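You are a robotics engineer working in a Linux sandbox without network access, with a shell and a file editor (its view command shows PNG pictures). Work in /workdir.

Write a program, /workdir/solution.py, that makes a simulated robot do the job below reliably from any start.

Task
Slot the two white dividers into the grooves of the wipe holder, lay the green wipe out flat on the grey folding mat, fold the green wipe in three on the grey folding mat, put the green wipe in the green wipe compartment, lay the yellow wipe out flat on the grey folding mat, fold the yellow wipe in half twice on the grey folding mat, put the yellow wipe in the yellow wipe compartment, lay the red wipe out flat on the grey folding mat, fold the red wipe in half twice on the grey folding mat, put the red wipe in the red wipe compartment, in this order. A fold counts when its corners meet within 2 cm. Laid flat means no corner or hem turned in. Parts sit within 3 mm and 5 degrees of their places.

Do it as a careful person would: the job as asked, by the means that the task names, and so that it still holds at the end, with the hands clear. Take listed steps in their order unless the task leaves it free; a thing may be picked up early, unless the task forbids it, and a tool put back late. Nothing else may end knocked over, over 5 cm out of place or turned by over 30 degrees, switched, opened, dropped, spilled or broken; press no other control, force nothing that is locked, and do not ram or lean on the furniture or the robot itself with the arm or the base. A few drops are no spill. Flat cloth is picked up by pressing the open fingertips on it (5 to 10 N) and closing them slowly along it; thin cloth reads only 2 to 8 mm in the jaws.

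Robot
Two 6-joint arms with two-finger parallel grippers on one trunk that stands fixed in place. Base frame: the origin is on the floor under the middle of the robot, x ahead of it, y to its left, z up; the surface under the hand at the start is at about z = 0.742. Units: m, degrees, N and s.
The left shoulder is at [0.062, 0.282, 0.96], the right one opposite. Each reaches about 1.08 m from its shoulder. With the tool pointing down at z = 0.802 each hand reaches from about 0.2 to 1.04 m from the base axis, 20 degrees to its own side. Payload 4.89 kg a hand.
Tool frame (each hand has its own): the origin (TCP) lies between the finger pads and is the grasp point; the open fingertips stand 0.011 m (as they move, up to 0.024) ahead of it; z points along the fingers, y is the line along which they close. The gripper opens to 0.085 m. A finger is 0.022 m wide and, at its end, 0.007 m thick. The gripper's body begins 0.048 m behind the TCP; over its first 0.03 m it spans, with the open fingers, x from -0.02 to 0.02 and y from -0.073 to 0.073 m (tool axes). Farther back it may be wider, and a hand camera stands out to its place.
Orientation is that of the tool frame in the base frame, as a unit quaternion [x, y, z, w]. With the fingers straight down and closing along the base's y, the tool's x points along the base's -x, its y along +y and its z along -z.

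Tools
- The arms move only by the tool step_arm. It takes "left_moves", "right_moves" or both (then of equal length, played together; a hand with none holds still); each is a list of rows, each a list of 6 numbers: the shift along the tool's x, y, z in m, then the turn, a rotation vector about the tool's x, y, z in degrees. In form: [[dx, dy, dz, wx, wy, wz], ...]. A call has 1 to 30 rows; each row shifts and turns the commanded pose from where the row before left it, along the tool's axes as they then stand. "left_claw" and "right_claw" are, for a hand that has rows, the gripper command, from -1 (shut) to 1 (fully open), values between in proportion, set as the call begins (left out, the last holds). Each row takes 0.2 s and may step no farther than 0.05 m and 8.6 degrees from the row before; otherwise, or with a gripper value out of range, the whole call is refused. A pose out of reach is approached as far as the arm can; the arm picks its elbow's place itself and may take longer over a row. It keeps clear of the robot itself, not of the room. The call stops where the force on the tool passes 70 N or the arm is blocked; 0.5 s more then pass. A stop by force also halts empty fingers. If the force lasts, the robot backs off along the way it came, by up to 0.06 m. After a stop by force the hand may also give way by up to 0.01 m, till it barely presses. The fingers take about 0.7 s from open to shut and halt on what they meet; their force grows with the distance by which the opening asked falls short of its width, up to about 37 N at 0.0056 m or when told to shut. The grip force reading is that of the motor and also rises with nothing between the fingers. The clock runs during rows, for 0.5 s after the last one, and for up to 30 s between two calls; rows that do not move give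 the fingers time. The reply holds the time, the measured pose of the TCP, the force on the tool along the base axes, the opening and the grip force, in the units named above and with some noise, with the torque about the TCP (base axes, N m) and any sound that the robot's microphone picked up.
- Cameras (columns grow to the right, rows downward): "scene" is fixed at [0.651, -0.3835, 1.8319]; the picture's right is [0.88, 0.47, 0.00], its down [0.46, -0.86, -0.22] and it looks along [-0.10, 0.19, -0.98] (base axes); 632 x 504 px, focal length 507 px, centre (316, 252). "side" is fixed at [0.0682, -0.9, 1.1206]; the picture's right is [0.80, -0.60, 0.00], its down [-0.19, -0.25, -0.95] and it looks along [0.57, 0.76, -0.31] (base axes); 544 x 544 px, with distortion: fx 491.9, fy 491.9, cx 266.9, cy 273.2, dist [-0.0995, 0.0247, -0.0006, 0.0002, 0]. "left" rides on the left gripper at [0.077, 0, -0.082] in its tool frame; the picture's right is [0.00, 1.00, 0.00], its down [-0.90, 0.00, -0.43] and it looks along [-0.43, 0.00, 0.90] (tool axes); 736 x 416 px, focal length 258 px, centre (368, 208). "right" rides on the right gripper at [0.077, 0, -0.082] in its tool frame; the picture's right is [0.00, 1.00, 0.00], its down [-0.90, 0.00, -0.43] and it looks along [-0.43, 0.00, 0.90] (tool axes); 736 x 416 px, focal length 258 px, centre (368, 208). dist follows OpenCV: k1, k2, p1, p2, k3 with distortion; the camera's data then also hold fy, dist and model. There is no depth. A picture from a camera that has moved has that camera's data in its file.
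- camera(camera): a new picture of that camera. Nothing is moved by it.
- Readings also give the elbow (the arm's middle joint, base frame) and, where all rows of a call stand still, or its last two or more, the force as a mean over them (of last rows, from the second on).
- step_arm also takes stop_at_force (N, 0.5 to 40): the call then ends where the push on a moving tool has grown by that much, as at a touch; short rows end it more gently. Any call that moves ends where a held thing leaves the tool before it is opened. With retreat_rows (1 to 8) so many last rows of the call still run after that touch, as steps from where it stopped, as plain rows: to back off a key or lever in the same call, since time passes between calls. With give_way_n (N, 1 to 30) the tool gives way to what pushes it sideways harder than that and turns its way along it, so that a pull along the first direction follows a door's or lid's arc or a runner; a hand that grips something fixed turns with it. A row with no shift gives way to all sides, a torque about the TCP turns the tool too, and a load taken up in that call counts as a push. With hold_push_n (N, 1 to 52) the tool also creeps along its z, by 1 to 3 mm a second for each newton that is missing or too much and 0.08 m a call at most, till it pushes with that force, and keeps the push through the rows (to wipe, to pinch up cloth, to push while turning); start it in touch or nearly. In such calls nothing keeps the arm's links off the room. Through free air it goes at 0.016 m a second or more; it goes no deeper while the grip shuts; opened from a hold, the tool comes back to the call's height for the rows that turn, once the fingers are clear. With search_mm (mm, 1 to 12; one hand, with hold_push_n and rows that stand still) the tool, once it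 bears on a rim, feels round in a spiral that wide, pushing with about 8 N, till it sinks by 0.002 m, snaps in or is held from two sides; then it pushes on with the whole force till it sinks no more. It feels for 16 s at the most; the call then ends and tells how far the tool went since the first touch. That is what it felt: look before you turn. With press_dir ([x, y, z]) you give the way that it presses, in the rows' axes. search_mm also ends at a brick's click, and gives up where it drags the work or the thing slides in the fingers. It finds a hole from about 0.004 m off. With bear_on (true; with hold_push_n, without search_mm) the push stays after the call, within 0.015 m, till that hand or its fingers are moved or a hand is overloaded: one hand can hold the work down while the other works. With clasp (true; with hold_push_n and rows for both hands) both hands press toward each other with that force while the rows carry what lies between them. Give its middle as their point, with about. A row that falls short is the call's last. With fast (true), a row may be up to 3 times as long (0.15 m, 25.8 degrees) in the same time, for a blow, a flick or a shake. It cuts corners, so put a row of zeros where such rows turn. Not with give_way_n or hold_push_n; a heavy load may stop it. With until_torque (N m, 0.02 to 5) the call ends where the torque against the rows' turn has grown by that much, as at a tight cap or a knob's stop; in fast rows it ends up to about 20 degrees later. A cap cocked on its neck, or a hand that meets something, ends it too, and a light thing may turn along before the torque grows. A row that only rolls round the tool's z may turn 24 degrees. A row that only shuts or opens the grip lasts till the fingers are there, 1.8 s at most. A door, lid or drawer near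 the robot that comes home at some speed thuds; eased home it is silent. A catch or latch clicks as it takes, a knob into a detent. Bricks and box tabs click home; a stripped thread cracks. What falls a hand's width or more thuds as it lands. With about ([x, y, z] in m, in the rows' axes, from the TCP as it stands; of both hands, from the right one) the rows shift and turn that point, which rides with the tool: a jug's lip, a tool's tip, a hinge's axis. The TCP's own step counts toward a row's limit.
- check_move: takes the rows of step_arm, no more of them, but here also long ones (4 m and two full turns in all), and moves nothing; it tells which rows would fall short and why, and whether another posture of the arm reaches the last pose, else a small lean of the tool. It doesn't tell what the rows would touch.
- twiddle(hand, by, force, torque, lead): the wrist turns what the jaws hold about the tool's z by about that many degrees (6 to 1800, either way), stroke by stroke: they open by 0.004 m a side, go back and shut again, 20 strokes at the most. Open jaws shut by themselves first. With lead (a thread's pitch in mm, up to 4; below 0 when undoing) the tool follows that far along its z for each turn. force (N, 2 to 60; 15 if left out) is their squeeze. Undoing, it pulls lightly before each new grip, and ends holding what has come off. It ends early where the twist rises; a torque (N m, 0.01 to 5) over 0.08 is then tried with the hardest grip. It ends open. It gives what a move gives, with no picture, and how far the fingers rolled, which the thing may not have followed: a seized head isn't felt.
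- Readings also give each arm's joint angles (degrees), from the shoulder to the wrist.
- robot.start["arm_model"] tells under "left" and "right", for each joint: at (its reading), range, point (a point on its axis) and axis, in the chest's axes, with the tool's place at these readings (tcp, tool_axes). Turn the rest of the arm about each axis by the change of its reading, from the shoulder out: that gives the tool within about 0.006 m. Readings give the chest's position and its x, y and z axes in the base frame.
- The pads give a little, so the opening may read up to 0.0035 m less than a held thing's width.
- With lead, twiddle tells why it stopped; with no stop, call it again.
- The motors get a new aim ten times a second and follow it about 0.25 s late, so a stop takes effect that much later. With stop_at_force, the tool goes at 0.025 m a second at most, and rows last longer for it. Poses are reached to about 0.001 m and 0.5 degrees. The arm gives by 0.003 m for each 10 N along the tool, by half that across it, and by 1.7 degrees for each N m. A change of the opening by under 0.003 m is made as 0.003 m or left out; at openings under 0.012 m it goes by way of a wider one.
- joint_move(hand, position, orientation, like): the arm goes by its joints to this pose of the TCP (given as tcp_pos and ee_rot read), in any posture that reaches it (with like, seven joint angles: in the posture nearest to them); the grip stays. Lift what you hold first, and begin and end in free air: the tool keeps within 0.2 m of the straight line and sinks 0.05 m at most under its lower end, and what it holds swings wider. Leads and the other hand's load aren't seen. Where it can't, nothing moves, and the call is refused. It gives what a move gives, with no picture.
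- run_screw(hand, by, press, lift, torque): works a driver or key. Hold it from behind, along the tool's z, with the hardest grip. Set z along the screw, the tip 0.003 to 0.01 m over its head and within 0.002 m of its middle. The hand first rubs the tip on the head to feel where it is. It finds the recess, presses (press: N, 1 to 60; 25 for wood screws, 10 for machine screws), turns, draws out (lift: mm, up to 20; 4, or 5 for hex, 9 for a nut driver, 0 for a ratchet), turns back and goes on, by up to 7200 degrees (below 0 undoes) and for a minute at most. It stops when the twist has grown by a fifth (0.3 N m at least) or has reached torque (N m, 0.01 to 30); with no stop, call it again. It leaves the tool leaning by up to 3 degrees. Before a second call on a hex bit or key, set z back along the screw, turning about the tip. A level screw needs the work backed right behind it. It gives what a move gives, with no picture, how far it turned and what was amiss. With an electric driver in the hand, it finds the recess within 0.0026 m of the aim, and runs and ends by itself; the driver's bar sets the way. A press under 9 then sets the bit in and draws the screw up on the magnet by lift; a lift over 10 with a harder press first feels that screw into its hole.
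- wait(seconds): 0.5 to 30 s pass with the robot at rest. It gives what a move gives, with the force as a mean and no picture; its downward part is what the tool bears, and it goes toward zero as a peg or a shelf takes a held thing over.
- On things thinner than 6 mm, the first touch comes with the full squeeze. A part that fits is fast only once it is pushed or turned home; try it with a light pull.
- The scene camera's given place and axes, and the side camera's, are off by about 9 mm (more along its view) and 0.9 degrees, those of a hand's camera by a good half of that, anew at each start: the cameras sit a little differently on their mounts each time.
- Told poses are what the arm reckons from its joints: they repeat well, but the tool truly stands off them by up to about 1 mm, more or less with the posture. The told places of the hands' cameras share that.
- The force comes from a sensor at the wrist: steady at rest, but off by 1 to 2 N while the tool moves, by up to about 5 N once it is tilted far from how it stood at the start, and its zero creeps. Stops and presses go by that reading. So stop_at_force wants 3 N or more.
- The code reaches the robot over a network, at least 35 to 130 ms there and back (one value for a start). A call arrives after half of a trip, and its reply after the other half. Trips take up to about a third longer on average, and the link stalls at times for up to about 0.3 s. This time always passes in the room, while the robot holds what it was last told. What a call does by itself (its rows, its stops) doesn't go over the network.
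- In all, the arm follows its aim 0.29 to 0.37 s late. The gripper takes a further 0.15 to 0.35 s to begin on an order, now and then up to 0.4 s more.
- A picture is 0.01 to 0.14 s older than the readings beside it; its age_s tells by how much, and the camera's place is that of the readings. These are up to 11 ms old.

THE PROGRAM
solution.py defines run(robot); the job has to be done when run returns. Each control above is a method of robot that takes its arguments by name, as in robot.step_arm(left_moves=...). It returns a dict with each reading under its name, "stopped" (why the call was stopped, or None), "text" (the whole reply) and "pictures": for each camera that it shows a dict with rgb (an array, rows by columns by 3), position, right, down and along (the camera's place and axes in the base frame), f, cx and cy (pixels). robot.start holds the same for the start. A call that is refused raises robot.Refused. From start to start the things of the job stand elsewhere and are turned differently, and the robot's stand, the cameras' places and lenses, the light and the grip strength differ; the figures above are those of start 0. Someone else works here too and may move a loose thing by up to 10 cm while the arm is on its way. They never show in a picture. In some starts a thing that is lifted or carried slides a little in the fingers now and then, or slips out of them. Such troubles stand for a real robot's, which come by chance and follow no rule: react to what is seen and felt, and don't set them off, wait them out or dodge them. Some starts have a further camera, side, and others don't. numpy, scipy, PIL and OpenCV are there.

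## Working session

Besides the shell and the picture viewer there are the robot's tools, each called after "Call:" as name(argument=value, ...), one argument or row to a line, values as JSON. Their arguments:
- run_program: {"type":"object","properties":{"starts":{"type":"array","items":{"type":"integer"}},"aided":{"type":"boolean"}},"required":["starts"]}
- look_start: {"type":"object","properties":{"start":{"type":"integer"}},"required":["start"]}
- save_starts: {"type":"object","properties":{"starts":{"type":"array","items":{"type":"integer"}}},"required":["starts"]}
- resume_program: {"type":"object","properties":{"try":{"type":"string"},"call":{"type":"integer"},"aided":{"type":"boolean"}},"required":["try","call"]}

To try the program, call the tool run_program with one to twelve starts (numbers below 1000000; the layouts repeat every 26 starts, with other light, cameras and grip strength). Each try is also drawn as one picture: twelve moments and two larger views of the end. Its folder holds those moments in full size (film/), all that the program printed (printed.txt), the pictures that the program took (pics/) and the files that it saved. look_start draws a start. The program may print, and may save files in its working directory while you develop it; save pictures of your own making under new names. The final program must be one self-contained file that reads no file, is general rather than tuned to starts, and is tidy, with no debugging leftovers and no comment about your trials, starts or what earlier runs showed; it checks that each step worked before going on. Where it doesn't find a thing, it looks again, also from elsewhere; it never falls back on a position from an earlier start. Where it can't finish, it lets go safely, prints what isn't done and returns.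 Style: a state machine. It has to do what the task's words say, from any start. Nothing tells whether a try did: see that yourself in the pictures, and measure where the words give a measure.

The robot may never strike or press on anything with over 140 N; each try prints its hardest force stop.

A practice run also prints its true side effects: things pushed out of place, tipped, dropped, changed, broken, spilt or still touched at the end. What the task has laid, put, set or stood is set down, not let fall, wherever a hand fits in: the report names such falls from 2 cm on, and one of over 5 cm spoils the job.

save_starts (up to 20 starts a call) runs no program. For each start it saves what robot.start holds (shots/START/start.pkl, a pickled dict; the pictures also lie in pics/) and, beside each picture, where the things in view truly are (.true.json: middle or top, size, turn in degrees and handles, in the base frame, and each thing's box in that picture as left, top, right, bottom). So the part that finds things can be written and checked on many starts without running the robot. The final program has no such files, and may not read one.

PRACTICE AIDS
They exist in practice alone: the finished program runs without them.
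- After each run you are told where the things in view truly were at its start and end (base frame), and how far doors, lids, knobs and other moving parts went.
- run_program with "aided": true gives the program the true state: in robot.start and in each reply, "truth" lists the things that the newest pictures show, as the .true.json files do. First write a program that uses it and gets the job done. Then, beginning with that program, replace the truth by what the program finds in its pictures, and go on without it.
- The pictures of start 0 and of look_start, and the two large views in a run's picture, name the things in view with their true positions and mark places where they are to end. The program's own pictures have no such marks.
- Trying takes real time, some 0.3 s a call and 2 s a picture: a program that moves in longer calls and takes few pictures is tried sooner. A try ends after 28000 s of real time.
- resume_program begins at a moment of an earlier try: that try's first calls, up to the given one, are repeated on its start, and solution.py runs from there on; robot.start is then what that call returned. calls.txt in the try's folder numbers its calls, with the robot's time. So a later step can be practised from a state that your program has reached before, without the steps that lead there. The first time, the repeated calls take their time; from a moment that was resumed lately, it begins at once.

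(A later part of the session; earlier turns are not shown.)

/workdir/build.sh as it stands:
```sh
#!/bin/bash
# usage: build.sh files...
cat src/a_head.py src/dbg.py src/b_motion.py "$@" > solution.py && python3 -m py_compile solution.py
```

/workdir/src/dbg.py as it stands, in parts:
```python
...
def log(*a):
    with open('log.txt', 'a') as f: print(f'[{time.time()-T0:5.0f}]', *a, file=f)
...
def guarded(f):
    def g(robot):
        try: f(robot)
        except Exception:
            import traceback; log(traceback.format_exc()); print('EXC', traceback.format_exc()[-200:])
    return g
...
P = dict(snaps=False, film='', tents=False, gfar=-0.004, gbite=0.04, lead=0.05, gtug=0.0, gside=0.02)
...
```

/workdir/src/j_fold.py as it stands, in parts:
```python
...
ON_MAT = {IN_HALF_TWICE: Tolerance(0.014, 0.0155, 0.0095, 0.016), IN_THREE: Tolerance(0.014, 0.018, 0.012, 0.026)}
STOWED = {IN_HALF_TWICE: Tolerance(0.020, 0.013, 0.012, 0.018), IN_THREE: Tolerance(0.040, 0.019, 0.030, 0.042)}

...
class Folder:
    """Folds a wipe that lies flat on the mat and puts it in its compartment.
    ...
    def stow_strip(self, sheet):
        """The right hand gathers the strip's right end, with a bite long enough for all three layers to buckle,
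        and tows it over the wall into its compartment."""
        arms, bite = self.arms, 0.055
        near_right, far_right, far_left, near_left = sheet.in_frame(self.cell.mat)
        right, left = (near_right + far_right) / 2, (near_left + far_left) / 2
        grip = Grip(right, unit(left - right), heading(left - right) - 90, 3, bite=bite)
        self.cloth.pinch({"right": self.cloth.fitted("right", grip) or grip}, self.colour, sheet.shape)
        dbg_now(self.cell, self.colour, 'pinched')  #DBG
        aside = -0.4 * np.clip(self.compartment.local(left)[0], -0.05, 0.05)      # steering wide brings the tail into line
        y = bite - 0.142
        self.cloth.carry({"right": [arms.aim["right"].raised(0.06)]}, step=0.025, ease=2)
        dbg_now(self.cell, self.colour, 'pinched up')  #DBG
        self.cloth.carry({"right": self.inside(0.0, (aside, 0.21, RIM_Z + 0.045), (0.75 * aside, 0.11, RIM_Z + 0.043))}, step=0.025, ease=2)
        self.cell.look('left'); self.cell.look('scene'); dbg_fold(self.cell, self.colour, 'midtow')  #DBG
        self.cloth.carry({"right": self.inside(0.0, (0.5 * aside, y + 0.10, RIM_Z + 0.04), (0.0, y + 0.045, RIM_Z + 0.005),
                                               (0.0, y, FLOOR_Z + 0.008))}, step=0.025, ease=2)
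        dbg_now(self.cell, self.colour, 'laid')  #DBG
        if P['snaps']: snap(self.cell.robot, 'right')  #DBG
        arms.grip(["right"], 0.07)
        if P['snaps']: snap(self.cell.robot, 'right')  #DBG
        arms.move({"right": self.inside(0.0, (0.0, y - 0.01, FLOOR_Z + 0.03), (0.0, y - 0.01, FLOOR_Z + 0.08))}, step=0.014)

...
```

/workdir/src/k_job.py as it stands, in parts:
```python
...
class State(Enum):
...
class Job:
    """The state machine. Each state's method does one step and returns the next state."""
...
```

```bash
cd /workdir && sed -i 's/IN_THREE: Tolerance(0.040, 0.019, 0.030, 0.042)/IN_THREE: Tolerance(0.040, 0.013, 0.0135, 0.042)/; s/y = bite - 0.142/y = bite - 0.153/' src/j_fold.py && cat > dev/full.py <<'EOF'

UNTIL = 1000
_next, _inspect = Job.next_thing, Job.inspect_wipe
def _nt(self):
    P['colour'] = self.colours[0] if self.colours else None
    return _next(self)
def _in(self):
    if self.cell.arms.reading['t'] > UNTIL: return State.DONE
    return _inspect(self)
Job.next_thing, Job.inspect_wipe = _nt, _in
run = guarded(run)
_m = Folder.is_true
def _t(self, *a):
    ok = _m(self, *a); log('VERDICT', ok)
    return ok
Folder.is_true = _t
EOF
./build.sh src/[c-k]_*.py dev/full.py && cat src/b_motion.py src/f_dividers.py
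```

```text
# ---------------------------------------------------------------- arms

FULL_OPENING = 0.085
TIP = 0.024                 # fingertips ahead of the TCP with the jaws nearly shut
FINGER = 0.007              # thickness of a fingertip
TOOL_LENGTH = 0.242         # wrist centre to TCP
WRIST_LINK = 0.100
WRIST_OFFSET = 0.134        # wrist centre beside the plane of the arm
ARM_SPAN = 0.812            # upper arm and forearm, almost stretched
MOST_ROLL = 172.0           # of the last joint


@dataclass(frozen=True)
class Pose:
    """A TCP pose. The hand camera faces along `yaw`; `lean` is the horizontal
    direction in which the fingers point, its length their angle from the vertical."""
    pos: np.ndarray
    yaw: float = 0.0
    lean: tuple = (0.0, 0.0)

    @property
    def axes(self):
        tilt = Rotation.from_rotvec([self.lean[1], -self.lean[0], 0.0], degrees=True)
        turn = Rotation.from_euler("z", self.yaw, degrees=True)
        return (tilt * turn).as_matrix() @ np.diag([-1.0, 1.0, -1.0])

    @property
    def tip(self):
        return self.pos + TIP * self.axes[:, 2]

    @staticmethod
    def with_tip(tip, yaw=0.0, lean=(0.0, 0.0)):
        pose = Pose(np.asarray(tip, float), yaw, tuple(lean))
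        return pose.shifted(-TIP * pose.axes[:, 2])

    @staticmethod
    def from_axes(pos, axes, near_yaw):
        z = axes[:, 2]
        lean = unit(z[:2]) * np.degrees(np.arccos(np.clip(-z[2], -1, 1)))
        turn = Pose(pos, 0.0, lean).axes.T @ axes
        yaw = -np.degrees(np.arctan2(turn[1, 0], turn[0, 0]))
        return Pose(np.array(pos, float), near_yaw + wrap(yaw - near_yaw), tuple(lean))

    def shifted(self, by):
        return replace(self, pos=self.pos + np.asarray(by, float))

    def raised(self, by):
        return self.shifted(by * UP)

    def at_height(self, z):
        return replace(self, pos=at(self.pos, z))

    def blend(self, other, t):
        lean = (1 - t) * np.asarray(self.lean) + t * np.asarray(other.lean)
        return Pose((1 - t) * self.pos + t * other.pos, (1 - t) * self.yaw + t * other.yaw, tuple(lean))

    def angle_to(self, other):
        halves = [self.blend(other, t).axes for t in (0.0, 0.05, 0.95, 1.0)]
        return float(max(20 * np.degrees(Rotation.from_matrix(a.T @ b).magnitude()) for a, b in (halves[:2], halves[2:])))


def eased(poses, rows):
    if rows == 1:
        return poses
    table = np.array([[*p.pos, p.yaw, *p.lean] for p in poses])
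    table = np.pad(table, ((rows - 1, rows - 1), (0, 0)), mode="edge")
    means = np.lib.stride_tricks.sliding_window_view(table, rows, axis=0).mean(axis=-1)
    return [Pose(m[:3], m[3], tuple(m[4:])) for m in means]


def claw_for(opening):
    return float(np.clip(2 * opening / FULL_OPENING - 1, -1, 1))


class Arms:
    """Turns paths of poses into step_arm calls and keeps track of the commanded poses."""

    def __init__(self, robot):
        self.robot = robot
        self.reading = robot.start
        chest = np.array(robot.start["chest position"])
        self.shoulder = {h: chest + robot.start["arm_model"][h]["point"][0] for h in HANDS}
        self.aim = {h: self.measured(h) for h in HANDS}

    def measured(self, hand):
        axes = Rotation.from_quat(self.reading[hand + "_ee_rot"]).as_matrix()
        joints = self.reading[hand + "_joint angles"]
        return Pose.from_axes(self.reading[hand + "_tcp_pos"], axes, SIDE[hand] * (joints[-1] - joints[0]))

    def opening(self, hand):
        return self.reading[hand + "_opening"]

    def force(self, hand):
        return np.array(self.reading.get(hand + "_mean force", self.reading[hand + "_force"]))

    def posture(self, hand, pose):
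        """The distance from the shoulder to the end of the forearm, and the angle of the last joint."""
        x, _, z = pose.axes.T
        centre = pose.pos - TOOL_LENGTH * z
        out = (centre - self.shoulder[hand])[:2]
        azimuth = heading(out) + SIDE[hand] * np.degrees(np.arcsin(min(1.0, WRIST_OFFSET / np.linalg.norm(out))))
        normal = at(perp(toward(azimuth)), 0.0)
        link = unit(np.cross(z, normal))
        forearm_end = centre - WRIST_LINK * link + SIDE[hand] * WRIST_OFFSET * normal
        roll, upright_roll = np.degrees(np.arctan2(np.cross(link, x) @ z, -link @ x)), pose.yaw - azimuth
        return dist(forearm_end, self.shoulder[hand]), upright_roll + wrap(roll - upright_roll)

    def spare_reach(self, hand, pose):
        """How far the pose is inside the arm's reach (m); below zero it is out of reach."""
        span, roll = self.posture(hand, pose)
        return min(ARM_SPAN - span, span - 0.17, (MOST_ROLL - abs(roll)) / 100)

    def within_reach(self, hand, pose, level=False, spare=0.012):
        """The pose, leaned outward about the fingertips as far as the reach asks for.
        With `level` it leans only about the closing line, so both fingertips stay equally high."""
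        out = unit((pose.pos - self.shoulder[hand])[:2])
        if level:
            out = toward(pose.yaw) * np.sign(out @ toward(pose.yaw))
        tries = [Pose.with_tip(pose.tip, pose.yaw, np.asarray(pose.lean) + angle * out) for angle in range(0, 46, 3)]
        fitting = [p for p in tries if self.spare_reach(hand, p) >= spare]
        return fitting[0] if fitting else max(tries, key=lambda p: self.spare_reach(hand, p))

    def move(self, paths, step=0.048, opening=None, rest=0, ease=1, **options):
        """Leads one or both hands through their poses; returns why it was stopped, or None.
        `ease` spreads each change of speed over so many rows, which keeps a hanging cloth from swinging."""
        paths = {h: [p] if isinstance(p, Pose) else list(p) for h, p in paths.items()}
        turn_step = 24.0 if options.get("fast") else 8.3
        poses = {h: [self.aim[h]] for h in paths}
        for goals in zip(*paths.values()):
            legs = [(h, poses[h][-1], goal) for h, goal in zip(paths, goals)]
            count = max(max(dist(a.pos, b.pos) / step, a.angle_to(b) / turn_step) for _, a, b in legs)
            count = max(1, int(np.ceil(count)))
            for h, a, b in legs:
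                poses[h] += [a.blend(b, k / count) for k in range(1, count + 1)]
        for h in paths:
            poses[h] = eased(poses[h], ease) + [poses[h][-1]] * rest
        total = len(next(iter(poses.values()))) - 1
        for first in range(0, total, 30):
            part = {h: poses[h][first:first + 31] for h in paths}
            call = {h + "_moves": [self._row(a, b) for a, b in zip(p, p[1:])] for h, p in part.items()}
            if opening is not None:
                call.update({h + "_claw": claw_for(opening) for h in paths})
            t_real, t_sim = time.time(), self.reading["t"]  #DBG
            self.reading = self.robot.step_arm(**call, **options)
            dbg_move(self, part, t_real, t_sim, options)  #DBG
            for h in paths:
                self._track(h, part[h][-1], pressing=bool(options.keys() & {"hold_push_n", "stop_at_force"}))
            if self.reading["stopped"]:
                return self.reading["stopped"]
        return None

    def would_meet(self, goals):
        """Whether the arms would be in each other's way with the hands at these poses."""
        if len(goals) < 2:
            return False
        over = {h: self.within_reach(h, goal.raised(0.1)) for h, goal in goals.items()}
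        paths = {h: [self.aim[h].blend(over[h], t) for t in (0.0, 0.25, 0.5, 0.75, 1.0)] + [goals[h]] for h in goals}
        reply = self.robot.check_move(**{h + "_moves": [self._row(a, b) for a, b in zip(p, p[1:])] for h, p in paths.items()})
        log('CHECK', reply['text'][:200])  #DBG
        return "other arm" in reply["text"]

    def swing(self, hand, pose):
        """Takes a hand to the pose by its joints, into the posture that the arm had at the start."""
        self.reading = self.robot.joint_move(hand=hand, position=pose.pos.tolist(), like=list(self.robot.start[hand + "_joint angles"]),
                                             orientation=Rotation.from_matrix(pose.axes).as_quat().tolist())
        self.aim[hand] = self.measured(hand)

    def grip(self, hands, opening, rest=0, **options):
        return self.move({h: self.aim[h] for h in hands}, opening=opening, rest=rest, **options)

    def _track(self, hand, wanted, pressing):
        """Where the arm did not get to its aim, the robot goes on from where the tool stands."""
        actual = self.measured(hand)
        if pressing:
            along = actual.axes[:, 2]
            actual = actual.shifted(0.0003 * max(0.0, -self.force(hand) @ along) * along)
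        arrived = dist(actual.pos, wanted.pos) < 0.0012 and actual.angle_to(wanted) < 0.7
        self.aim[hand] = wanted if arrived else actual

    @staticmethod
    def _row(a, b):
        shift = a.axes.T @ (b.pos - a.pos)
        turn = Rotation.from_matrix(a.axes.T @ b.axes).as_rotvec(degrees=True)
        return [round(float(v), 6) for v in (*shift, *turn)]


# ---------------------------------------------------------------- dividers

DIVIDER_LENGTH, DIVIDER_THICKNESS, DIVIDER_HEIGHT = 0.164, 0.004, 0.056
RACKED_TOP = 0.808
SEATED_TOP = 0.800
GRIP_DEPTH = 0.028          # fingertips below the divider's top edge
SLOTS = (0.086, -0.086)     # their middles along the line of the grooves
AIMS = ((0.0, 0.0), (0.0, 0.0), (0.002, 0.0), (-0.002, 0.0), (0.0, 0.0015), (0.0, -0.0015))     # off a slot, attempt by attempt


def whiteness(rgb):
    """High on white, low on wood, on black and on coloured things."""
    return 2 * rgb.min(axis=-1) - rgb.max(axis=-1)


def find_dividers(view, holder):
    """Frames (x along the length) of the top edges of the dividers that stand outside the holder."""
    top = whole_table(view, RACKED_TOP, 0.0015)
    ground = view.on_plane(view.project(top.grid), MAT_Z)
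    wood = colour_mask(top.rgb, "wood", 0.3) & top.seen
    if not wood.any():
        return []
    on_table = filled(cv2.convexHull(np.argwhere(opened(wood, 3))[:, ::-1])[:, 0], wood.shape)
    tray = Frame(holder.place(HOLDER_MIDDLE), holder.turn)
    rim = view.on_plane(view.project(top.grid), RIM_Z)
    hidden = [np.all(np.abs(tray.local(p)) < np.add(HOLDER_HALF, 0.003), axis=-1) for p in (ground, rim)]
    level = 0.62 * np.median(top.rgb.max(axis=2)[wood])
    white = (whiteness(top.rgb) > level) & top.seen & on_table & ~hidden[0] & ~hidden[1]
    frames = []
    for outline in outlines(closed(white, 1)):
        corners = top.to_table(cv2.boxPoints(cv2.minAreaRect(outline)))
        along, across = sorted((corners[1] - corners[0], corners[2] - corners[1]), key=np.linalg.norm, reverse=True)
        if 0.85 < np.linalg.norm(along) / DIVIDER_LENGTH < 1.25 and np.linalg.norm(across) < 0.04:
            middle = corners.mean(axis=0)
            away = unit(across) * np.sign(across @ (middle - view.position[:2]))
            middle = middle + away * max(0.0, np.linalg.norm(across) - DIVIDER_THICKNESS) / 2
            frames.append(Frame(middle, wrap(heading(along) - 90, 180) + 90))
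    return frames


def trace_sides(view, frame, z):
    """The line of a divider's top edge, exactly, from a picture taken straight above it; or None."""
    image = whiteness(view.rgb)
    along = np.linspace(-0.065, 0.065, 27)
    for reach in (0.008, 0.003):
        sides = []
        for sign in (-1, 1):
            points = frame.place(np.c_[along, np.full_like(along, sign * DIVIDER_THICKNESS / 2)])
            inward = np.tile(frame.direction((0.0, -sign)), (len(along), 1))
            pixels, found = find_edges(view, image, points, inward, z, reach, 25)
            sides.append((frame.local(view.on_plane(pixels, z)), found))
        found = sides[0][1] & sides[1][1]
        if found.sum() < 12:
            return None
        slope, offset = np.polyfit(*((sides[0][0] + sides[1][0])[found] / 2).T, 1)
        frame = Frame(frame.place((0.0, offset)), frame.turn + np.degrees(slope))
    return frame


def trace_divider(view, frame, z):
    """The same, with the frame's origin midway between the divider's ends."""
    frame = trace_sides(view, frame, z)
    if frame is None:
        return None
    ends = np.array([(-1.0, 0.0), (1.0, 0.0)])
    pixels, found = find_edges(view, whiteness(view.rgb), frame.place(ends * DIVIDER_LENGTH / 2), frame.direction(-ends), z, 0.014, 25)
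    ends = view.on_plane(pixels, z)[:, :2]
    log('trace_divider', frame, found, dist(*ends))  #DBG
    if not found.all() or abs(dist(*ends) - DIVIDER_LENGTH) > 0.01:
        return None
    return Frame(ends.mean(axis=0), frame.turn)


class Dividers:
    """Takes dividers from their rack and slots them into the holder, with the right hand."""
    HAND = "right"
    OPENING = 0.026

    def __init__(self, cell):
        self.cell, self.arms = cell, cell.arms
        self.taken_from = None

    def slot(self, index):
        return Frame(self.cell.holder.place((0.0, SLOTS[index])), self.cell.holder.turn + 90)

    def look_down_on(self, frame, z):
        """A picture from straight above the length of a divider."""
        pose = Pose(at(frame.place((0.008, 0.0)), z + 0.135), frame.turn)
        self.cell.travel({self.HAND: self.arms.within_reach(self.HAND, pose, level=True)})
        return self.cell.look(self.HAND)

    def locate(self):
        """The nearest divider that still stands in the rack."""
        cell, holder = self.cell, self.cell.holder
        for camera, target in (("right", (0.2, 0.0)), ("scene", None), ("right", (0.1, 0.25)), ("right", (0.0, -0.1))):
            pose = cell.parked("right") if target is None else cell.viewpoint("right", holder.place(target), 0.33, 90.0)
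            cell.travel({"right": pose, "left": cell.parked("left")})
            frames = find_dividers(cell.look(camera), holder)
            log('dividers', frames)  #DBG
            for frame in sorted(frames, key=lambda f: dist(f.origin, holder.origin)):
                exact = trace_divider(self.look_down_on(frame, RACKED_TOP), frame, RACKED_TOP)
                if exact:
                    return exact
        raise StepFailed("no standing divider was found")

    def holding(self):
        return 0.001 < self.arms.opening(self.HAND) < 0.008

    def carry(self, path, **options):
        stopped = self.arms.move({self.HAND: path}, **options)
        log('DIV', self.arms.opening(self.HAND), [(t['centre'], t['yaw'], t['tilt']) for t in self.arms.reading.get('truth') or [] if t['name'] == 'white divider'])  #DBG
        if not self.holding():
            raise StepFailed("the divider slipped from the fingers")
        return stopped

    def pick(self, frame):
        hand, arms = self.HAND, self.arms
        grasp = Pose.with_tip(at(frame.origin, RACKED_TOP - GRIP_DEPTH), frame.turn)
        self.cell.travel({hand: grasp.raised(0.045)}, opening=self.OPENING)
        if arms.move({hand: grasp}, stop_at_force=8):
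            raise StepFailed("the fingers met something above the divider")
        arms.grip([hand], 0.0)
        self.taken_from = grasp
        self.carry(grasp.raised(0.052), step=0.015)

    def insert(self, index, attempt):
        """Lowers the divider into its grooves, and lets go only once both its ends are in them."""
        hand, arms, slot = self.HAND, self.arms, self.slot(index)
        seated = Pose.with_tip(at(slot.place(AIMS[attempt % len(AIMS)]), SEATED_TOP - GRIP_DEPTH), slot.turn)
        self.carry([seated.shifted(at(slot.direction((0.0, -0.03)), 0.062)), seated.raised(0.052)], step=0.03, ease=2)
        self.carry(seated.raised(-0.004), stop_at_force=8)
        if arms.aim[hand].pos[2] > seated.pos[2] + 0.011:
            raise StepFailed("the divider does not enter its grooves")
        arms.grip([hand], None, rest=3, hold_push_n=15)
        arms.grip([hand], self.OPENING)
        arms.move({hand: seated.raised(0.06)})

    def is_seated(self, index):
        """Looks whether a divider stands in the slot, then presses both its ends home and feels their height."""
        hand, arms, slot = self.HAND, self.arms, self.slot(index)
        found = trace_sides(self.look_down_on(slot, SEATED_TOP), slot, SEATED_TOP)
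        log('seated', found and slot.local(found.origin), TRUTH.get('white divider'))  #DBG
        if not found or abs(slot.local(found.origin)[1]) > 0.003 or abs(wrap(found.turn - slot.turn)) > 2.5:
            return False
        heights = []
        for along in (-0.055, 0.055):
            top = Pose.with_tip(at(slot.place((along, FINGER / 2)), SEATED_TOP), slot.turn)
            arms.move({hand: top.raised(0.03)}, opening=0.0)
            arms.move({hand: top.raised(-0.008)}, stop_at_force=12)
            heights.append(arms.measured(hand).tip[2])
            arms.move({hand: top.raised(0.03)})
        log('HEIGHTS', np.round(heights, 4))  #DBG
        return np.abs(np.subtract(heights, SEATED_TOP)).max() < 0.003

    def let_go(self):
        """Frees the hand after a mishap. A divider that it still holds goes back where it was taken."""
        hand, arms = self.HAND, self.arms
        if self.holding():
            above = self.taken_from.raised(0.07)
            arms.move({hand: [arms.aim[hand].at_height(above.pos[2]), above]}, step=0.03)
            arms.move({hand: self.taken_from.raised(-0.004)}, stop_at_force=15)
        if arms.opening(hand) < self.OPENING:
            arms.grip([hand], self.OPENING)
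```

Call:
run_program(
  starts=[222,227,232,215,208,216,211,210,230,217,233,224],
  aided=true,
)

```text
start 222: the program ran to its end; ended at 899 s after 512 calls; force stops 0; side effects: none; picture: runs/132_start222/film.png
truly, at the start (base frame, m): white divider middle [0.901, -0.465, 0.78], turned -90.0 degrees; white divider middle [0.945, -0.465, 0.78], turned -90.0 degrees; green wipe middle [0.985, -0.047, 0.755], its own corners [[1.002, -0.011, 0.741], [0.937, 0.05, 0.761], [0.932, -0.134, 0.741], [1.046, -0.156, 0.744]], 32% lying open; grey folding mat top [0.688, -0.105, 0.741], turned -90.0 degrees; green wipe compartment top [0.794, -0.473, 0.744], turned -90.0 degrees; yellow wipe middle [0.605, 0.198, 0.759], its own corners [[0.567, 0.157, 0.741], [0.629, 0.104, 0.762], [0.689, 0.259, 0.741], [0.578, 0.287, 0.743]], 27% lying open; yellow wipe compartment top [0.632, -0.387, 0.744], turned -90.0 degrees; red wipe middle [0.891, 0.246, 0.757], its own corners [[0.861, 0.263, 0.741], [0.792, 0.205, 0.75], [0.973, 0.229, 0.742], [0.987, 0.301, 0.741]], 34% lying open; red wipe compartment top [0.632, -0.559, 0.744], turned -90.0 degrees
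truly, at the end (base frame, m): white divider middle [0.723, -0.387, 0.772], turned -90.0 degrees; white divider middle [0.723, -0.559, 0.772], turned -90.0 degrees; green wipe middle [0.791, -0.469, 0.748], its own corners [[0.749, -0.337, 0.757], [0.747, -0.597, 0.746], [0.828, -0.592, 0.745], [0.823, -0.327, 0.748]], 36% lying open; grey folding mat top [0.688, -0.105, 0.741], turned -90.0 degrees; green wipe compartment top [0.794, -0.473, 0.744], turned -90.0 degrees; yellow wipe middle [0.62, -0.385, 0.75], its own corners [[0.56, -0.315, 0.759], [0.555, -0.322, 0.764], [0.569, -0.312, 0.749], [0.565, -0.319, 0.749]], 25% lying open; yellow wipe compartment top [0.632, -0.387, 0.744], turned -90.0 degrees; red wipe middle [0.638, -0.56, 0.75], its own corners [[0.581, -0.492, 0.752], [0.576, -0.498, 0.762], [0.581, -0.498, 0.76], [0.573, -0.498, 0.752]], 25% lying open; red wipe compartment top [0.632, -0.559, 0.744], turned -90.0 degrees
spread: the wipe slipped from the fingers
spread: the wipe slipped from the fingers
Done.

start 227: the program ran to its end; ended at 1019 s after 587 calls; force stops 0; side effects: none; picture: runs/132_start227/film.png
truly, at the start (base frame, m): white divider middle [0.851, -0.465, 0.78], turned -90.0 degrees; white divider middle [0.895, -0.465, 0.78], turned -90.0 degrees; green wipe middle [0.969, -0.031, 0.754], its own corners [[0.974, 0.008, 0.741], [0.905, 0.052, 0.756], [0.936, -0.126, 0.741], [1.061, -0.133, 0.742]], 34% lying open; grey folding mat top [0.638, -0.105, 0.741], turned -90.0 degrees; green wipe compartment top [0.744, -0.473, 0.744], turned -90.0 degrees; yellow wipe middle [0.587, 0.192, 0.756], its own corners [[0.573, 0.159, 0.741], [0.631, 0.101, 0.753], [0.638, 0.287, 0.741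], [0.495, 0.291, 0.743]], 34% lying open; yellow wipe compartment top [0.582, -0.387, 0.744], turned -90.0 degrees; red wipe middle [0.883, 0.249, 0.755], its own corners [[0.842, 0.275, 0.741], [0.783, 0.221, 0.748], [0.967, 0.188, 0.741], [0.972, 0.299, 0.741]], 37% lying open; red wipe compartment top [0.582, -0.559, 0.744], turned -90.0 degrees
truly, at the end (base frame, m): white divider middle [0.673, -0.388, 0.772], turned -90.0 degrees; white divider middle [0.673, -0.56, 0.772], turned -90.0 degrees; green wipe middle [0.746, -0.472, 0.747], its own corners [[0.777, -0.606, 0.755], [0.796, -0.337, 0.752], [0.713, -0.334, 0.752], [0.71, -0.603, 0.753]], 35% lying open; grey folding mat top [0.638, -0.105, 0.741], turned -90.0 degrees; green wipe compartment top [0.744, -0.473, 0.744], turned -90.0 degrees; yellow wipe middle [0.57, -0.39, 0.75], its own corners [[0.501, -0.322, 0.75], [0.509, -0.329, 0.749], [0.503, -0.326, 0.755], [0.515, -0.329, 0.759]], 26% lying open; yellow wipe compartment top [0.582, -0.387, 0.744], turned -90.0 degrees; red wipe middle [0.646, -0.052, 0.749], its own corners [[0.695, -0.173, 0.742], [0.784, 0.077, 0.766], [0.622, -0.1, 0.745], [0.504, -0.159, 0.753]], 64% lying open; red wipe compartment top [0.582, -0.559, 0.744], turned -90.0 degrees
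check fold: the fold is not true
check fold: the fold is not true
spread: the pinch did not catch the wipe
check fold: the fold is not true
Not done: the red wipe

start 232: the program ran to its end; ended at 176 s after 125 calls; force stops 30, the hardest at 116 N; side effects: none; picture: runs/132_start232/film.png
truly, at the start (base frame, m): white divider middle [0.801, -0.465, 0.78], turned -90.0 degrees; white divider middle [0.845, -0.465, 0.78], turned -90.0 degrees; green wipe middle [0.909, 0.005, 0.755], its own corners [[0.916, 0.047, 0.741], [0.874, 0.11, 0.754], [0.9, -0.082, 0.745], [0.988, -0.036, 0.743]], 29% lying open; grey folding mat top [0.588, -0.105, 0.741], turned -90.0 degrees; green wipe compartment top [0.694, -0.473, 0.744], turned -90.0 degrees; yellow wipe middle [0.526, 0.265, 0.755], its own corners [[0.499, 0.228, 0.741], [0.56, 0.16, 0.755], [0.589, 0.354, 0.741], [0.443, 0.379, 0.743]], 38% lying open; yellow wipe compartment top [0.532, -0.387, 0.744], turned -90.0 degrees; red wipe middle [0.77, 0.241, 0.755], its own corners [[0.732, 0.263, 0.741], [0.67, 0.193, 0.756], [0.86, 0.201, 0.741], [0.869, 0.317, 0.742]], 33% lying open; red wipe compartment top [0.532, -0.559, 0.744], turned -90.0 degrees
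truly, at the end (base frame, m): white divider middle [0.623, -0.387, 0.772], turned -90.0 degrees; white divider middle [0.729, -0.522, 0.772], turned -91.0 degrees; green wipe middle [0.909, 0.005, 0.755], its own corners [[0.916, 0.047, 0.741], [0.874, 0.11, 0.754], [0.9, -0.082, 0.745], [0.988, -0.036, 0.743]], 29% lying open; grey folding mat top [0.588, -0.105, 0.741], turned -90.0 degrees; green wipe compartment top [0.694, -0.473, 0.744], turned -90.0 degrees; yellow wipe middle [0.526, 0.265, 0.755], its own corners [[0.499, 0.228, 0.741], [0.56, 0.16, 0.755], [0.589, 0.354, 0.741], [0.443, 0.379, 0.743]], 38% lying open; yellow wipe compartment top [0.532, -0.387, 0.744], turned -90.0 degrees; red wipe middle [0.77, 0.241, 0.755], its own corners [[0.732, 0.263, 0.741], [0.67, 0.193, 0.756], [0.86, 0.201, 0.741], [0.869, 0.317, 0.742]], 33% lying open; red wipe compartment top [0.532, -0.559, 0.744], turned -90.0 degrees
slot divider: the divider slipped from the fingers
take divider: a hand did not get to its place
take divider: a hand did not get to its place
take divider: a hand did not get to its place
take divider: a hand did not get to its place
take divider: a hand did not get to its place
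Not done: divider 2, the green wipe, the yellow wipe, the red wipe

start 215: the program ran to its end; ended at 618 s after 360 calls; force stops 0; side effects: none; picture: runs/132_start215/film.png
truly, at the start (base frame, m): white divider middle [0.851, -0.415, 0.78], turned -90.0 degrees; white divider middle [0.895, -0.415, 0.78], turned -90.0 degrees; green wipe middle [0.907, 0.023, 0.755], its own corners [[0.93, 0.065, 0.741], [0.858, 0.117, 0.767], [0.851, -0.068, 0.741], [0.956, -0.08, 0.743]], 30% lying open; grey folding mat top [0.638, -0.055, 0.741], turned -90.0 degrees; green wipe compartment top [0.744, -0.423, 0.744], turned -90.0 degrees; yellow wipe middle [0.571, 0.302, 0.757], its own corners [[0.551, 0.259, 0.741], [0.622, 0.212, 0.751], [0.58, 0.39, 0.742], [0.523, 0.387, 0.741]], 32% lying open; yellow wipe compartment top [0.582, -0.337, 0.744], turned -90.0 degrees; red wipe middle [0.816, 0.343, 0.756], its own corners [[0.774, 0.365, 0.741], [0.72, 0.298, 0.755], [0.907, 0.298, 0.741], [0.914, 0.45, 0.743]], 37% lying open; red wipe compartment top [0.582, -0.509, 0.744], turned -90.0 degrees
truly, at the end (base frame, m): white divider middle [0.673, -0.337, 0.772], turned -90.0 degrees; white divider middle [0.673, -0.51, 0.772], turned -90.0 degrees; green wipe middle [0.748, -0.421, 0.749], its own corners [[0.795, -0.288, 0.751], [0.781, -0.555, 0.745], [0.697, -0.551, 0.757], [0.715, -0.286, 0.755]], 34% lying open; grey folding mat top [0.638, -0.055, 0.741], turned -90.0 degrees; green wipe compartment top [0.744, -0.423, 0.744], turned -90.0 degrees; yellow wipe middle [0.569, -0.33, 0.751], its own corners [[0.527, -0.256, 0.75], [0.512, -0.262, 0.76], [0.508, -0.26, 0.752], [0.5, -0.276, 0.75]], 25% lying open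; yellow wipe compartment top [0.582, -0.337, 0.744], turned -90.0 degrees; red wipe middle [0.577, -0.508, 0.749], its own corners [[0.506, -0.45, 0.749], [0.509, -0.45, 0.75], [0.506, -0.449, 0.752], [0.509, -0.45, 0.755]], 25% lying open; red wipe compartment top [0.582, -0.509, 0.744], turned -90.0 degrees
Done.

start 208: the program ran to its end; ended at 864 s after 485 calls; force stops 0; side effects: none; picture: runs/132_start208/film.png
truly, at the start (base frame, m): white divider middle [0.751, -0.365, 0.78], turned -90.0 degrees; white divider middle [0.795, -0.365, 0.78], turned -90.0 degrees; green wipe middle [0.797, 0.071, 0.754], its own corners [[0.825, 0.111, 0.741], [0.758, 0.168, 0.753], [0.774, -0.025, 0.741], [0.88, 0.017, 0.743]], 29% lying open; grey folding mat top [0.538, -0.005, 0.741], turned -90.0 degrees; green wipe compartment top [0.644, -0.373, 0.744], turned -90.0 degrees; yellow wipe middle [0.503, 0.321, 0.756], its own corners [[0.481, 0.269, 0.741], [0.549, 0.222, 0.754], [0.501, 0.393, 0.744], [0.45, 0.409, 0.741]], 35% lying open; yellow wipe compartment top [0.482, -0.287, 0.744], turned -90.0 degrees; red wipe middle [0.726, 0.407, 0.757], its own corners [[0.687, 0.435, 0.741], [0.633, 0.367, 0.76], [0.809, 0.396, 0.741], [0.765, 0.482, 0.743]], 26% lying open; red wipe compartment top [0.482, -0.459, 0.744], turned -90.0 degrees
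truly, at the end (base frame, m): white divider middle [0.573, -0.288, 0.772], turned -90.0 degrees; white divider middle [0.573, -0.46, 0.772], turned -90.0 degrees; green wipe middle [0.649, -0.371, 0.75], its own corners [[0.689, -0.236, 0.746], [0.676, -0.506, 0.745], [0.603, -0.498, 0.754], [0.61, -0.234, 0.75]], 33% lying open; grey folding mat top [0.538, -0.005, 0.741], turned -90.0 degrees; green wipe compartment top [0.644, -0.373, 0.744], turned -90.0 degrees; yellow wipe middle [0.478, -0.288, 0.752], its own corners [[0.419, -0.214, 0.746], [0.464, -0.27, 0.745], [0.43, -0.21, 0.745], [0.417, -0.216, 0.745]], 24% lying open; yellow wipe compartment top [0.482, -0.287, 0.744], turned -90.0 degrees; red wipe middle [0.471, -0.459, 0.749], its own corners [[0.411, -0.392, 0.747], [0.406, -0.403, 0.754], [0.403, -0.399, 0.758], [0.406, -0.395, 0.748]], 25% lying open; red wipe compartment top [0.482, -0.459, 0.744], turned -90.0 degrees
slot divider: the divider does not enter its grooves
spread: the pinch did not catch the wipe
check fold: the fold is not true
Done.

start 216: the program ran to its end; ended at 1028 s after 587 calls; force stops 0; side effects: none; picture: runs/132_start216/film.png
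truly, at the start (base frame, m): white divider middle [0.701, -0.315, 0.78], turned -90.0 degrees; white divider middle [0.745, -0.315, 0.78], turned -90.0 degrees; green wipe middle [0.755, 0.123, 0.756], its own corners [[0.781, 0.161, 0.741], [0.712, 0.221, 0.763], [0.699, 0.025, 0.741], [0.831, 0.02, 0.745]], 33% lying open; grey folding mat top [0.488, 0.045, 0.741], turned -90.0 degrees; green wipe compartment top [0.594, -0.323, 0.744], turned -90.0 degrees; yellow wipe middle [0.431, 0.362, 0.756], its own corners [[0.416, 0.325, 0.741], [0.477, 0.258, 0.759], [0.478, 0.458, 0.741], [0.368, 0.451, 0.741]], 34% lying open; yellow wipe compartment top [0.432, -0.237, 0.744], turned -90.0 degrees; red wipe middle [0.689, 0.459, 0.755], its own corners [[0.653, 0.463, 0.741], [0.623, 0.381, 0.756], [0.783, 0.444, 0.741], [0.747, 0.572, 0.742]], 36% lying open; red wipe compartment top [0.432, -0.409, 0.744], turned -90.0 degrees
truly, at the end (base frame, m): white divider middle [0.523, -0.236, 0.772], turned -90.0 degrees; white divider middle [0.523, -0.409, 0.772], turned -90.0 degrees; green wipe middle [0.598, -0.318, 0.748], its own corners [[0.567, -0.184, 0.75], [0.649, -0.181, 0.753], [0.633, -0.451, 0.746], [0.581, -0.449, 0.776]], 35% lying open; grey folding mat top [0.488, 0.045, 0.741], turned -90.0 degrees; green wipe compartment top [0.594, -0.323, 0.744], turned -90.0 degrees; yellow wipe middle [0.422, -0.235, 0.75], its own corners [[0.367, -0.162, 0.749], [0.362, -0.17, 0.758], [0.367, -0.163, 0.756], [0.363, -0.173, 0.75]], 25% lying open; yellow wipe compartment top [0.432, -0.237, 0.744], turned -90.0 degrees; red wipe middle [0.506, 0.098, 0.749], its own corners [[0.654, 0.217, 0.751], [0.469, 0.067, 0.744], [0.342, 0.025, 0.744], [0.556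, 0.006, 0.756]], 45% lying open; red wipe compartment top [0.432, -0.409, 0.744], turned -90.0 degrees
check fold: the fold is not true
check fold: the fold is not true
the red wipe does not lie well in its compartment
Not done: the red wipe

start 211: the program ran to its end; ended at 1020 s after 590 calls; force stops 0; side effects: none; picture: runs/132_start211/film.png
truly, at the start (base frame, m): white divider middle [0.851, -0.365, 0.78], turned -90.0 degrees; white divider middle [0.895, -0.365, 0.78], turned -90.0 degrees; green wipe middle [0.965, 0.05, 0.755], its own corners [[0.987, 0.089, 0.741], [0.927, 0.144, 0.749], [0.958, -0.04, 0.741], [1.034, -0.049, 0.743]], 30% lying open; grey folding mat top [0.638, -0.005, 0.741], turned -90.0 degrees; green wipe compartment top [0.744, -0.373, 0.744], turned -90.0 degrees; yellow wipe middle [0.571, 0.346, 0.757], its own corners [[0.56, 0.314, 0.741], [0.637, 0.269, 0.752], [0.577, 0.431, 0.741], [0.498, 0.413, 0.741]], 34% lying open; yellow wipe compartment top [0.582, -0.287, 0.744], turned -90.0 degrees; red wipe middle [0.848, 0.359, 0.757], its own corners [[0.817, 0.393, 0.741], [0.754, 0.327, 0.765], [0.924, 0.272, 0.741], [0.937, 0.363, 0.741]], 29% lying open; red wipe compartment top [0.582, -0.459, 0.744], turned -90.0 degrees
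truly, at the end (base frame, m): white divider middle [0.673, -0.286, 0.772], turned -90.0 degrees; white divider middle [0.673, -0.458, 0.772], turned -90.0 degrees; green wipe middle [0.741, -0.375, 0.748], its own corners [[0.714, -0.501, 0.746], [0.704, -0.251, 0.753], [0.78, -0.234, 0.745], [0.787, -0.501, 0.745]], 35% lying open; grey folding mat top [0.638, -0.005, 0.741], turned -90.0 degrees; green wipe compartment top [0.744, -0.373, 0.744], turned -90.0 degrees; yellow wipe middle [0.569, -0.283, 0.75], its own corners [[0.513, -0.213, 0.761], [0.508, -0.215, 0.758], [0.515, -0.209, 0.75], [0.509, -0.219, 0.747]], 25% lying open; yellow wipe compartment top [0.582, -0.287, 0.744], turned -90.0 degrees; red wipe middle [0.638, 0.014, 0.744], its own corners [[0.768, -0.128, 0.753], [0.758, 0.121, 0.742], [0.511, 0.159, 0.743], [0.496, -0.114, 0.751]], 95% lying open; red wipe compartment top [0.582, -0.459, 0.744], turned -90.0 degrees
slot divider: the divider does not enter its grooves
spread: the pinch did not catch the wipe
spread: a hand was held up on its way
check fold: the fold is not true
Not done: the red wipe

start 210: the program ran to its end; ended at 677 s after 392 calls; force stops 0; side effects: none; picture: runs/132_start210/film.png
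truly, at the start (base frame, m): white divider middle [0.751, -0.465, 0.78], turned -90.0 degrees; white divider middle [0.795, -0.465, 0.78], turned -90.0 degrees; green wipe middle [0.819, -0.05, 0.757], its own corners [[0.842, -0.022, 0.741], [0.789, 0.05, 0.756], [0.741, -0.131, 0.741], [0.886, -0.163, 0.742]], 36% lying open; grey folding mat top [0.538, -0.105, 0.741], turned -90.0 degrees; green wipe compartment top [0.644, -0.473, 0.744], turned -90.0 degrees; yellow wipe middle [0.497, 0.294, 0.757], its own corners [[0.483, 0.26, 0.741], [0.556, 0.209, 0.759], [0.536, 0.397, 0.741], [0.422, 0.389, 0.744]], 30% lying open; yellow wipe compartment top [0.482, -0.387, 0.744], turned -90.0 degrees; red wipe middle [0.749, 0.25, 0.756], its own corners [[0.721, 0.272, 0.741], [0.647, 0.233, 0.752], [0.825, 0.172, 0.741], [0.873, 0.306, 0.744]], 35% lying open; red wipe compartment top [0.482, -0.559, 0.744], turned -90.0 degrees
truly, at the end (base frame, m): white divider middle [0.573, -0.387, 0.772], turned -90.0 degrees; white divider middle [0.573, -0.558, 0.772], turned -90.0 degrees; green wipe middle [0.647, -0.47, 0.748], its own corners [[0.693, -0.333, 0.745], [0.688, -0.605, 0.745], [0.613, -0.599, 0.76], [0.617, -0.342, 0.755]], 35% lying open; grey folding mat top [0.538, -0.105, 0.741], turned -90.0 degrees; green wipe compartment top [0.644, -0.473, 0.744], turned -90.0 degrees; yellow wipe middle [0.482, -0.385, 0.749], its own corners [[0.427, -0.313, 0.748], [0.419, -0.319, 0.75], [0.425, -0.313, 0.751], [0.42, -0.32, 0.745]], 26% lying open; yellow wipe compartment top [0.482, -0.387, 0.744], turned -90.0 degrees; red wipe middle [0.468, -0.559, 0.75], its own corners [[0.406, -0.491, 0.758], [0.404, -0.495, 0.745], [0.412, -0.488, 0.75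], [0.406, -0.496, 0.75]], 25% lying open; red wipe compartment top [0.482, -0.559, 0.744], turned -90.0 degrees
spread: the pinch did not catch the wipe
Done.

start 230: the program ran to its end; ended at 657 s after 392 calls; force stops 0; side effects: none; picture: runs/132_start230/film.png
truly, at the start (base frame, m): white divider middle [0.701, -0.365, 0.78], turned -90.0 degrees; white divider middle [0.745, -0.365, 0.78], turned -90.0 degrees; green wipe middle [0.773, 0.044, 0.754], its own corners [[0.785, 0.085, 0.741], [0.719, 0.136, 0.751], [0.746, -0.054, 0.741], [0.843, -0.058, 0.743]], 34% lying open; grey folding mat top [0.488, -0.005, 0.741], turned -90.0 degrees; green wipe compartment top [0.594, -0.373, 0.744], turned -90.0 degrees; yellow wipe middle [0.43, 0.308, 0.756], its own corners [[0.41, 0.272, 0.741], [0.478, 0.209, 0.756], [0.455, 0.411, 0.741], [0.35, 0.363, 0.742]], 28% lying open; yellow wipe compartment top [0.432, -0.287, 0.744], turned -90.0 degrees; red wipe middle [0.723, 0.383, 0.755], its own corners [[0.694, 0.367, 0.741], [0.645, 0.306, 0.748], [0.828, 0.4, 0.741], [0.799, 0.49, 0.742]], 35% lying open; red wipe compartment top [0.432, -0.459, 0.744], turned -90.0 degrees
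truly, at the end (base frame, m): white divider middle [0.523, -0.287, 0.772], turned -90.0 degrees; white divider middle [0.523, -0.459, 0.772], turned -90.0 degrees; green wipe middle [0.597, -0.371, 0.748], its own corners [[0.563, -0.503, 0.756], [0.562, -0.238, 0.752], [0.642, -0.233, 0.749], [0.642, -0.486, 0.747]], 34% lying open; grey folding mat top [0.488, -0.005, 0.741], turned -90.0 degrees; green wipe compartment top [0.594, -0.373, 0.744], turned -90.0 degrees; yellow wipe middle [0.419, -0.289, 0.752], its own corners [[0.358, -0.213, 0.745], [0.364, -0.224, 0.755], [0.366, -0.222, 0.753], [0.357, -0.227, 0.747]], 25% lying open; yellow wipe compartment top [0.432, -0.287, 0.744], turned -90.0 degrees; red wipe middle [0.42, -0.455, 0.75], its own corners [[0.349, -0.387, 0.75], [0.373, -0.381, 0.75], [0.365, -0.385, 0.752], [0.362, -0.395, 0.762]], 25% lying open; red wipe compartment top [0.432, -0.459, 0.744], turned -90.0 degrees
spread: the pinch did not catch the wipe
Done.

start 217: the program ran to its end; ended at 1023 s after 574 calls; force stops 1, the hardest at 70 N; side effects: none; picture: runs/132_start217/film.png
truly, at the start (base frame, m): white divider middle [0.851, -0.315, 0.78], turned -90.0 degrees; white divider middle [0.895, -0.315, 0.78], turned -90.0 degrees; green wipe middle [0.945, 0.1, 0.756], its own corners [[0.969, 0.131, 0.741], [0.907, 0.194, 0.763], [0.848, 0.034, 0.741], [0.963, -0.002, 0.745]], 31% lying open; grey folding mat top [0.638, 0.045, 0.741], turned -90.0 degrees; green wipe compartment top [0.744, -0.323, 0.744], turned -90.0 degrees; yellow wipe middle [0.548, 0.394, 0.756], its own corners [[0.52, 0.358, 0.741], [0.583, 0.293, 0.75], [0.608, 0.481, 0.741], [0.471, 0.508, 0.744]], 36%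 lying open; yellow wipe compartment top [0.582, -0.237, 0.744], turned -90.0 degrees; red wipe middle [0.806, 0.421, 0.756], its own corners [[0.778, 0.449, 0.741], [0.701, 0.412, 0.753], [0.884, 0.385, 0.742], [0.916, 0.487, 0.746]], 35% lying open; red wipe compartment top [0.582, -0.409, 0.744], turned -90.0 degrees
truly, at the end (base frame, m): white divider middle [0.673, -0.236, 0.772], turned -90.0 degrees; white divider middle [0.673, -0.41, 0.772], turned -90.0 degrees; green wipe middle [0.752, -0.318, 0.748], its own corners [[0.718, -0.45, 0.759], [0.722, -0.186, 0.759], [0.801, -0.183, 0.747], [0.79, -0.443, 0.749]], 35% lying open; grey folding mat top [0.638, 0.045, 0.741], turned -90.0 degrees; green wipe compartment top [0.744, -0.323, 0.744], turned -90.0 degrees; yellow wipe middle [0.568, -0.237, 0.749], its own corners [[0.499, -0.174, 0.746], [0.499, -0.171, 0.759], [0.505, -0.178, 0.752], [0.505, -0.185, 0.762]], 26% lying open; yellow wipe compartment top [0.582, -0.237, 0.744], turned -90.0 degrees; red wipe middle [0.633, 0.109, 0.747], its own corners [[0.695, 0.044, 0.752], [0.691, 0.061, 0.751], [0.693, 0.058, 0.762], [0.695, 0.045, 0.75]], 26% lying open; red wipe compartment top [0.582, -0.409, 0.744], turned -90.0 degrees
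spread: the pinch did not catch the wipe
take corner: the fingers did not catch the corner
check fold: the fold is not true
check fold: the fold is not true
Not done: the red wipe

start 233: the program ran to its end; ended at 872 s after 543 calls; force stops 11, the hardest at 99 N; side effects: none; picture: runs/132_start233/film.png
truly, at the start (base frame, m): white divider middle [0.801, -0.415, 0.78], turned -90.0 degrees; white divider middle [0.845, -0.415, 0.78], turned -90.0 degrees; green wipe middle [0.884, -0.012, 0.754], its own corners [[0.921, 0.024, 0.741], [0.871, 0.094, 0.754], [0.845, -0.086, 0.741], [0.919, -0.132, 0.743]], 34% lying open; grey folding mat top [0.588, -0.055, 0.741], turned -90.0 degrees; green wipe compartment top [0.694, -0.423, 0.744], turned -90.0 degrees; yellow wipe middle [0.515, 0.273, 0.758], its own corners [[0.486, 0.245, 0.741], [0.527, 0.172, 0.756], [0.548, 0.354, 0.741], [0.473, 0.37, 0.742]], 26% lying open; yellow wipe compartment top [0.532, -0.337, 0.744], turned -90.0 degrees; red wipe middle [0.769, 0.358, 0.755], its own corners [[0.744, 0.371, 0.741], [0.663, 0.355, 0.746], [0.847, 0.315, 0.741], [0.867, 0.367, 0.741]], 34% lying open; red wipe compartment top [0.532, -0.509, 0.744], turned -90.0 degrees
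truly, at the end (base frame, m): white divider middle [0.656, -0.341, 0.772], turned -114.0 degrees; white divider middle [0.623, -0.509, 0.772], turned -90.0 degrees; green wipe middle [0.628, -0.022, 0.75], its own corners [[0.61, -0.026, 0.746], [0.469, -0.009, 0.751], [0.544, -0.087, 0.742], [0.795, -0.072, 0.749]], 49% lying open; grey folding mat top [0.588, -0.055, 0.741], turned -90.0 degrees; green wipe compartment top [0.694, -0.423, 0.744], turned -90.0 degrees; yellow wipe middle [0.515, 0.273, 0.757], its own corners [[0.486, 0.245, 0.741], [0.525, 0.172, 0.747], [0.548, 0.354, 0.741], [0.473, 0.37, 0.742]], 26% lying open; yellow wipe compartment top [0.532, -0.337, 0.744], turned -90.0 degrees; red wipe middle [0.769, 0.358, 0.755], its own corners [[0.744, 0.371, 0.741], [0.663, 0.355, 0.746], [0.847, 0.315, 0.741], [0.867, 0.367, 0.741]], 34% lying open; red wipe compartment top [0.532, -0.509, 0.744], turned -90.0 degrees
spread: the pinch did not catch the wipe
spread: the pinch did not catch the wipe
spread: the pinch did not catch the wipe
spread: the wipe has been moved
spread: the pinch did not catch the wipe
draw out: the pinch did not catch the wipe
spread: the wipe has been moved
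spread: the wipe has been moved
spread: the pinch did not catch the wipe
spread: the pinch did not catch the wipe
spread: the pinch did not catch the wipe
spread: the pinch did not catch the wipe
spread: the pinch did not catch the wipe
Not done: the green wipe, the yellow wipe, the red wipe

start 224: the program ran to its end; ended at 1018 s after 578 calls; force stops 2, the hardest at 70 N; side effects: none; picture: runs/132_start224/film.png
truly, at the start (base frame, m): white divider middle [0.751, -0.415, 0.78], turned -90.0 degrees; white divider middle [0.795, -0.415, 0.78], turned -90.0 degrees; green wipe middle [0.833, 0.011, 0.755], its own corners [[0.855, 0.045, 0.741], [0.795, 0.107, 0.76], [0.802, -0.076, 0.741], [0.864, -0.09, 0.742]], 28% lying open; grey folding mat top [0.538, -0.055, 0.741], turned -90.0 degrees; green wipe compartment top [0.644, -0.423, 0.744], turned -90.0 degrees; yellow wipe middle [0.467, 0.311, 0.755], its own corners [[0.446, 0.273, 0.741], [0.517, 0.211, 0.76], [0.494, 0.398, 0.741], [0.442, 0.415, 0.741]], 32% lying open; yellow wipe compartment top [0.482, -0.337, 0.744], turned -90.0 degrees; red wipe middle [0.738, 0.343, 0.755], its own corners [[0.705, 0.367, 0.741], [0.626, 0.329, 0.763], [0.787, 0.333, 0.751], [0.844, 0.374, 0.742]], 30% lying open; red wipe compartment top [0.482, -0.509, 0.744], turned -90.0 degrees
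truly, at the end (base frame, m): white divider middle [0.574, -0.336, 0.772], turned -90.0 degrees; white divider middle [0.573, -0.508, 0.772], turned -90.0 degrees; green wipe middle [0.64, -0.418, 0.749], its own corners [[0.59, -0.29, 0.748], [0.671, -0.278, 0.745], [0.68, -0.548, 0.749], [0.617, -0.542, 0.772]], 33% lying open; grey folding mat top [0.538, -0.055, 0.741], turned -90.0 degrees; green wipe compartment top [0.644, -0.423, 0.744], turned -90.0 degrees; yellow wipe middle [0.489, -0.343, 0.749], its own corners [[0.422, -0.28, 0.745], [0.426, -0.283, 0.75], [0.421, -0.284, 0.761], [0.42, -0.287, 0.76]], 25% lying open; yellow wipe compartment top [0.482, -0.337, 0.744], turned -90.0 degrees; red wipe middle [0.559, -0.023, 0.745], its own corners [[0.692, 0.011, 0.745], [0.679, -0.155, 0.749], [0.406, -0.126, 0.749], [0.435, 0.007, 0.742]], 73% lying open; red wipe compartment top [0.482, -0.509, 0.744], turned -90.0 degrees
check fold: the fold is not true
the red wipe does not lie well in its compartment
Not done: the red wipe
```

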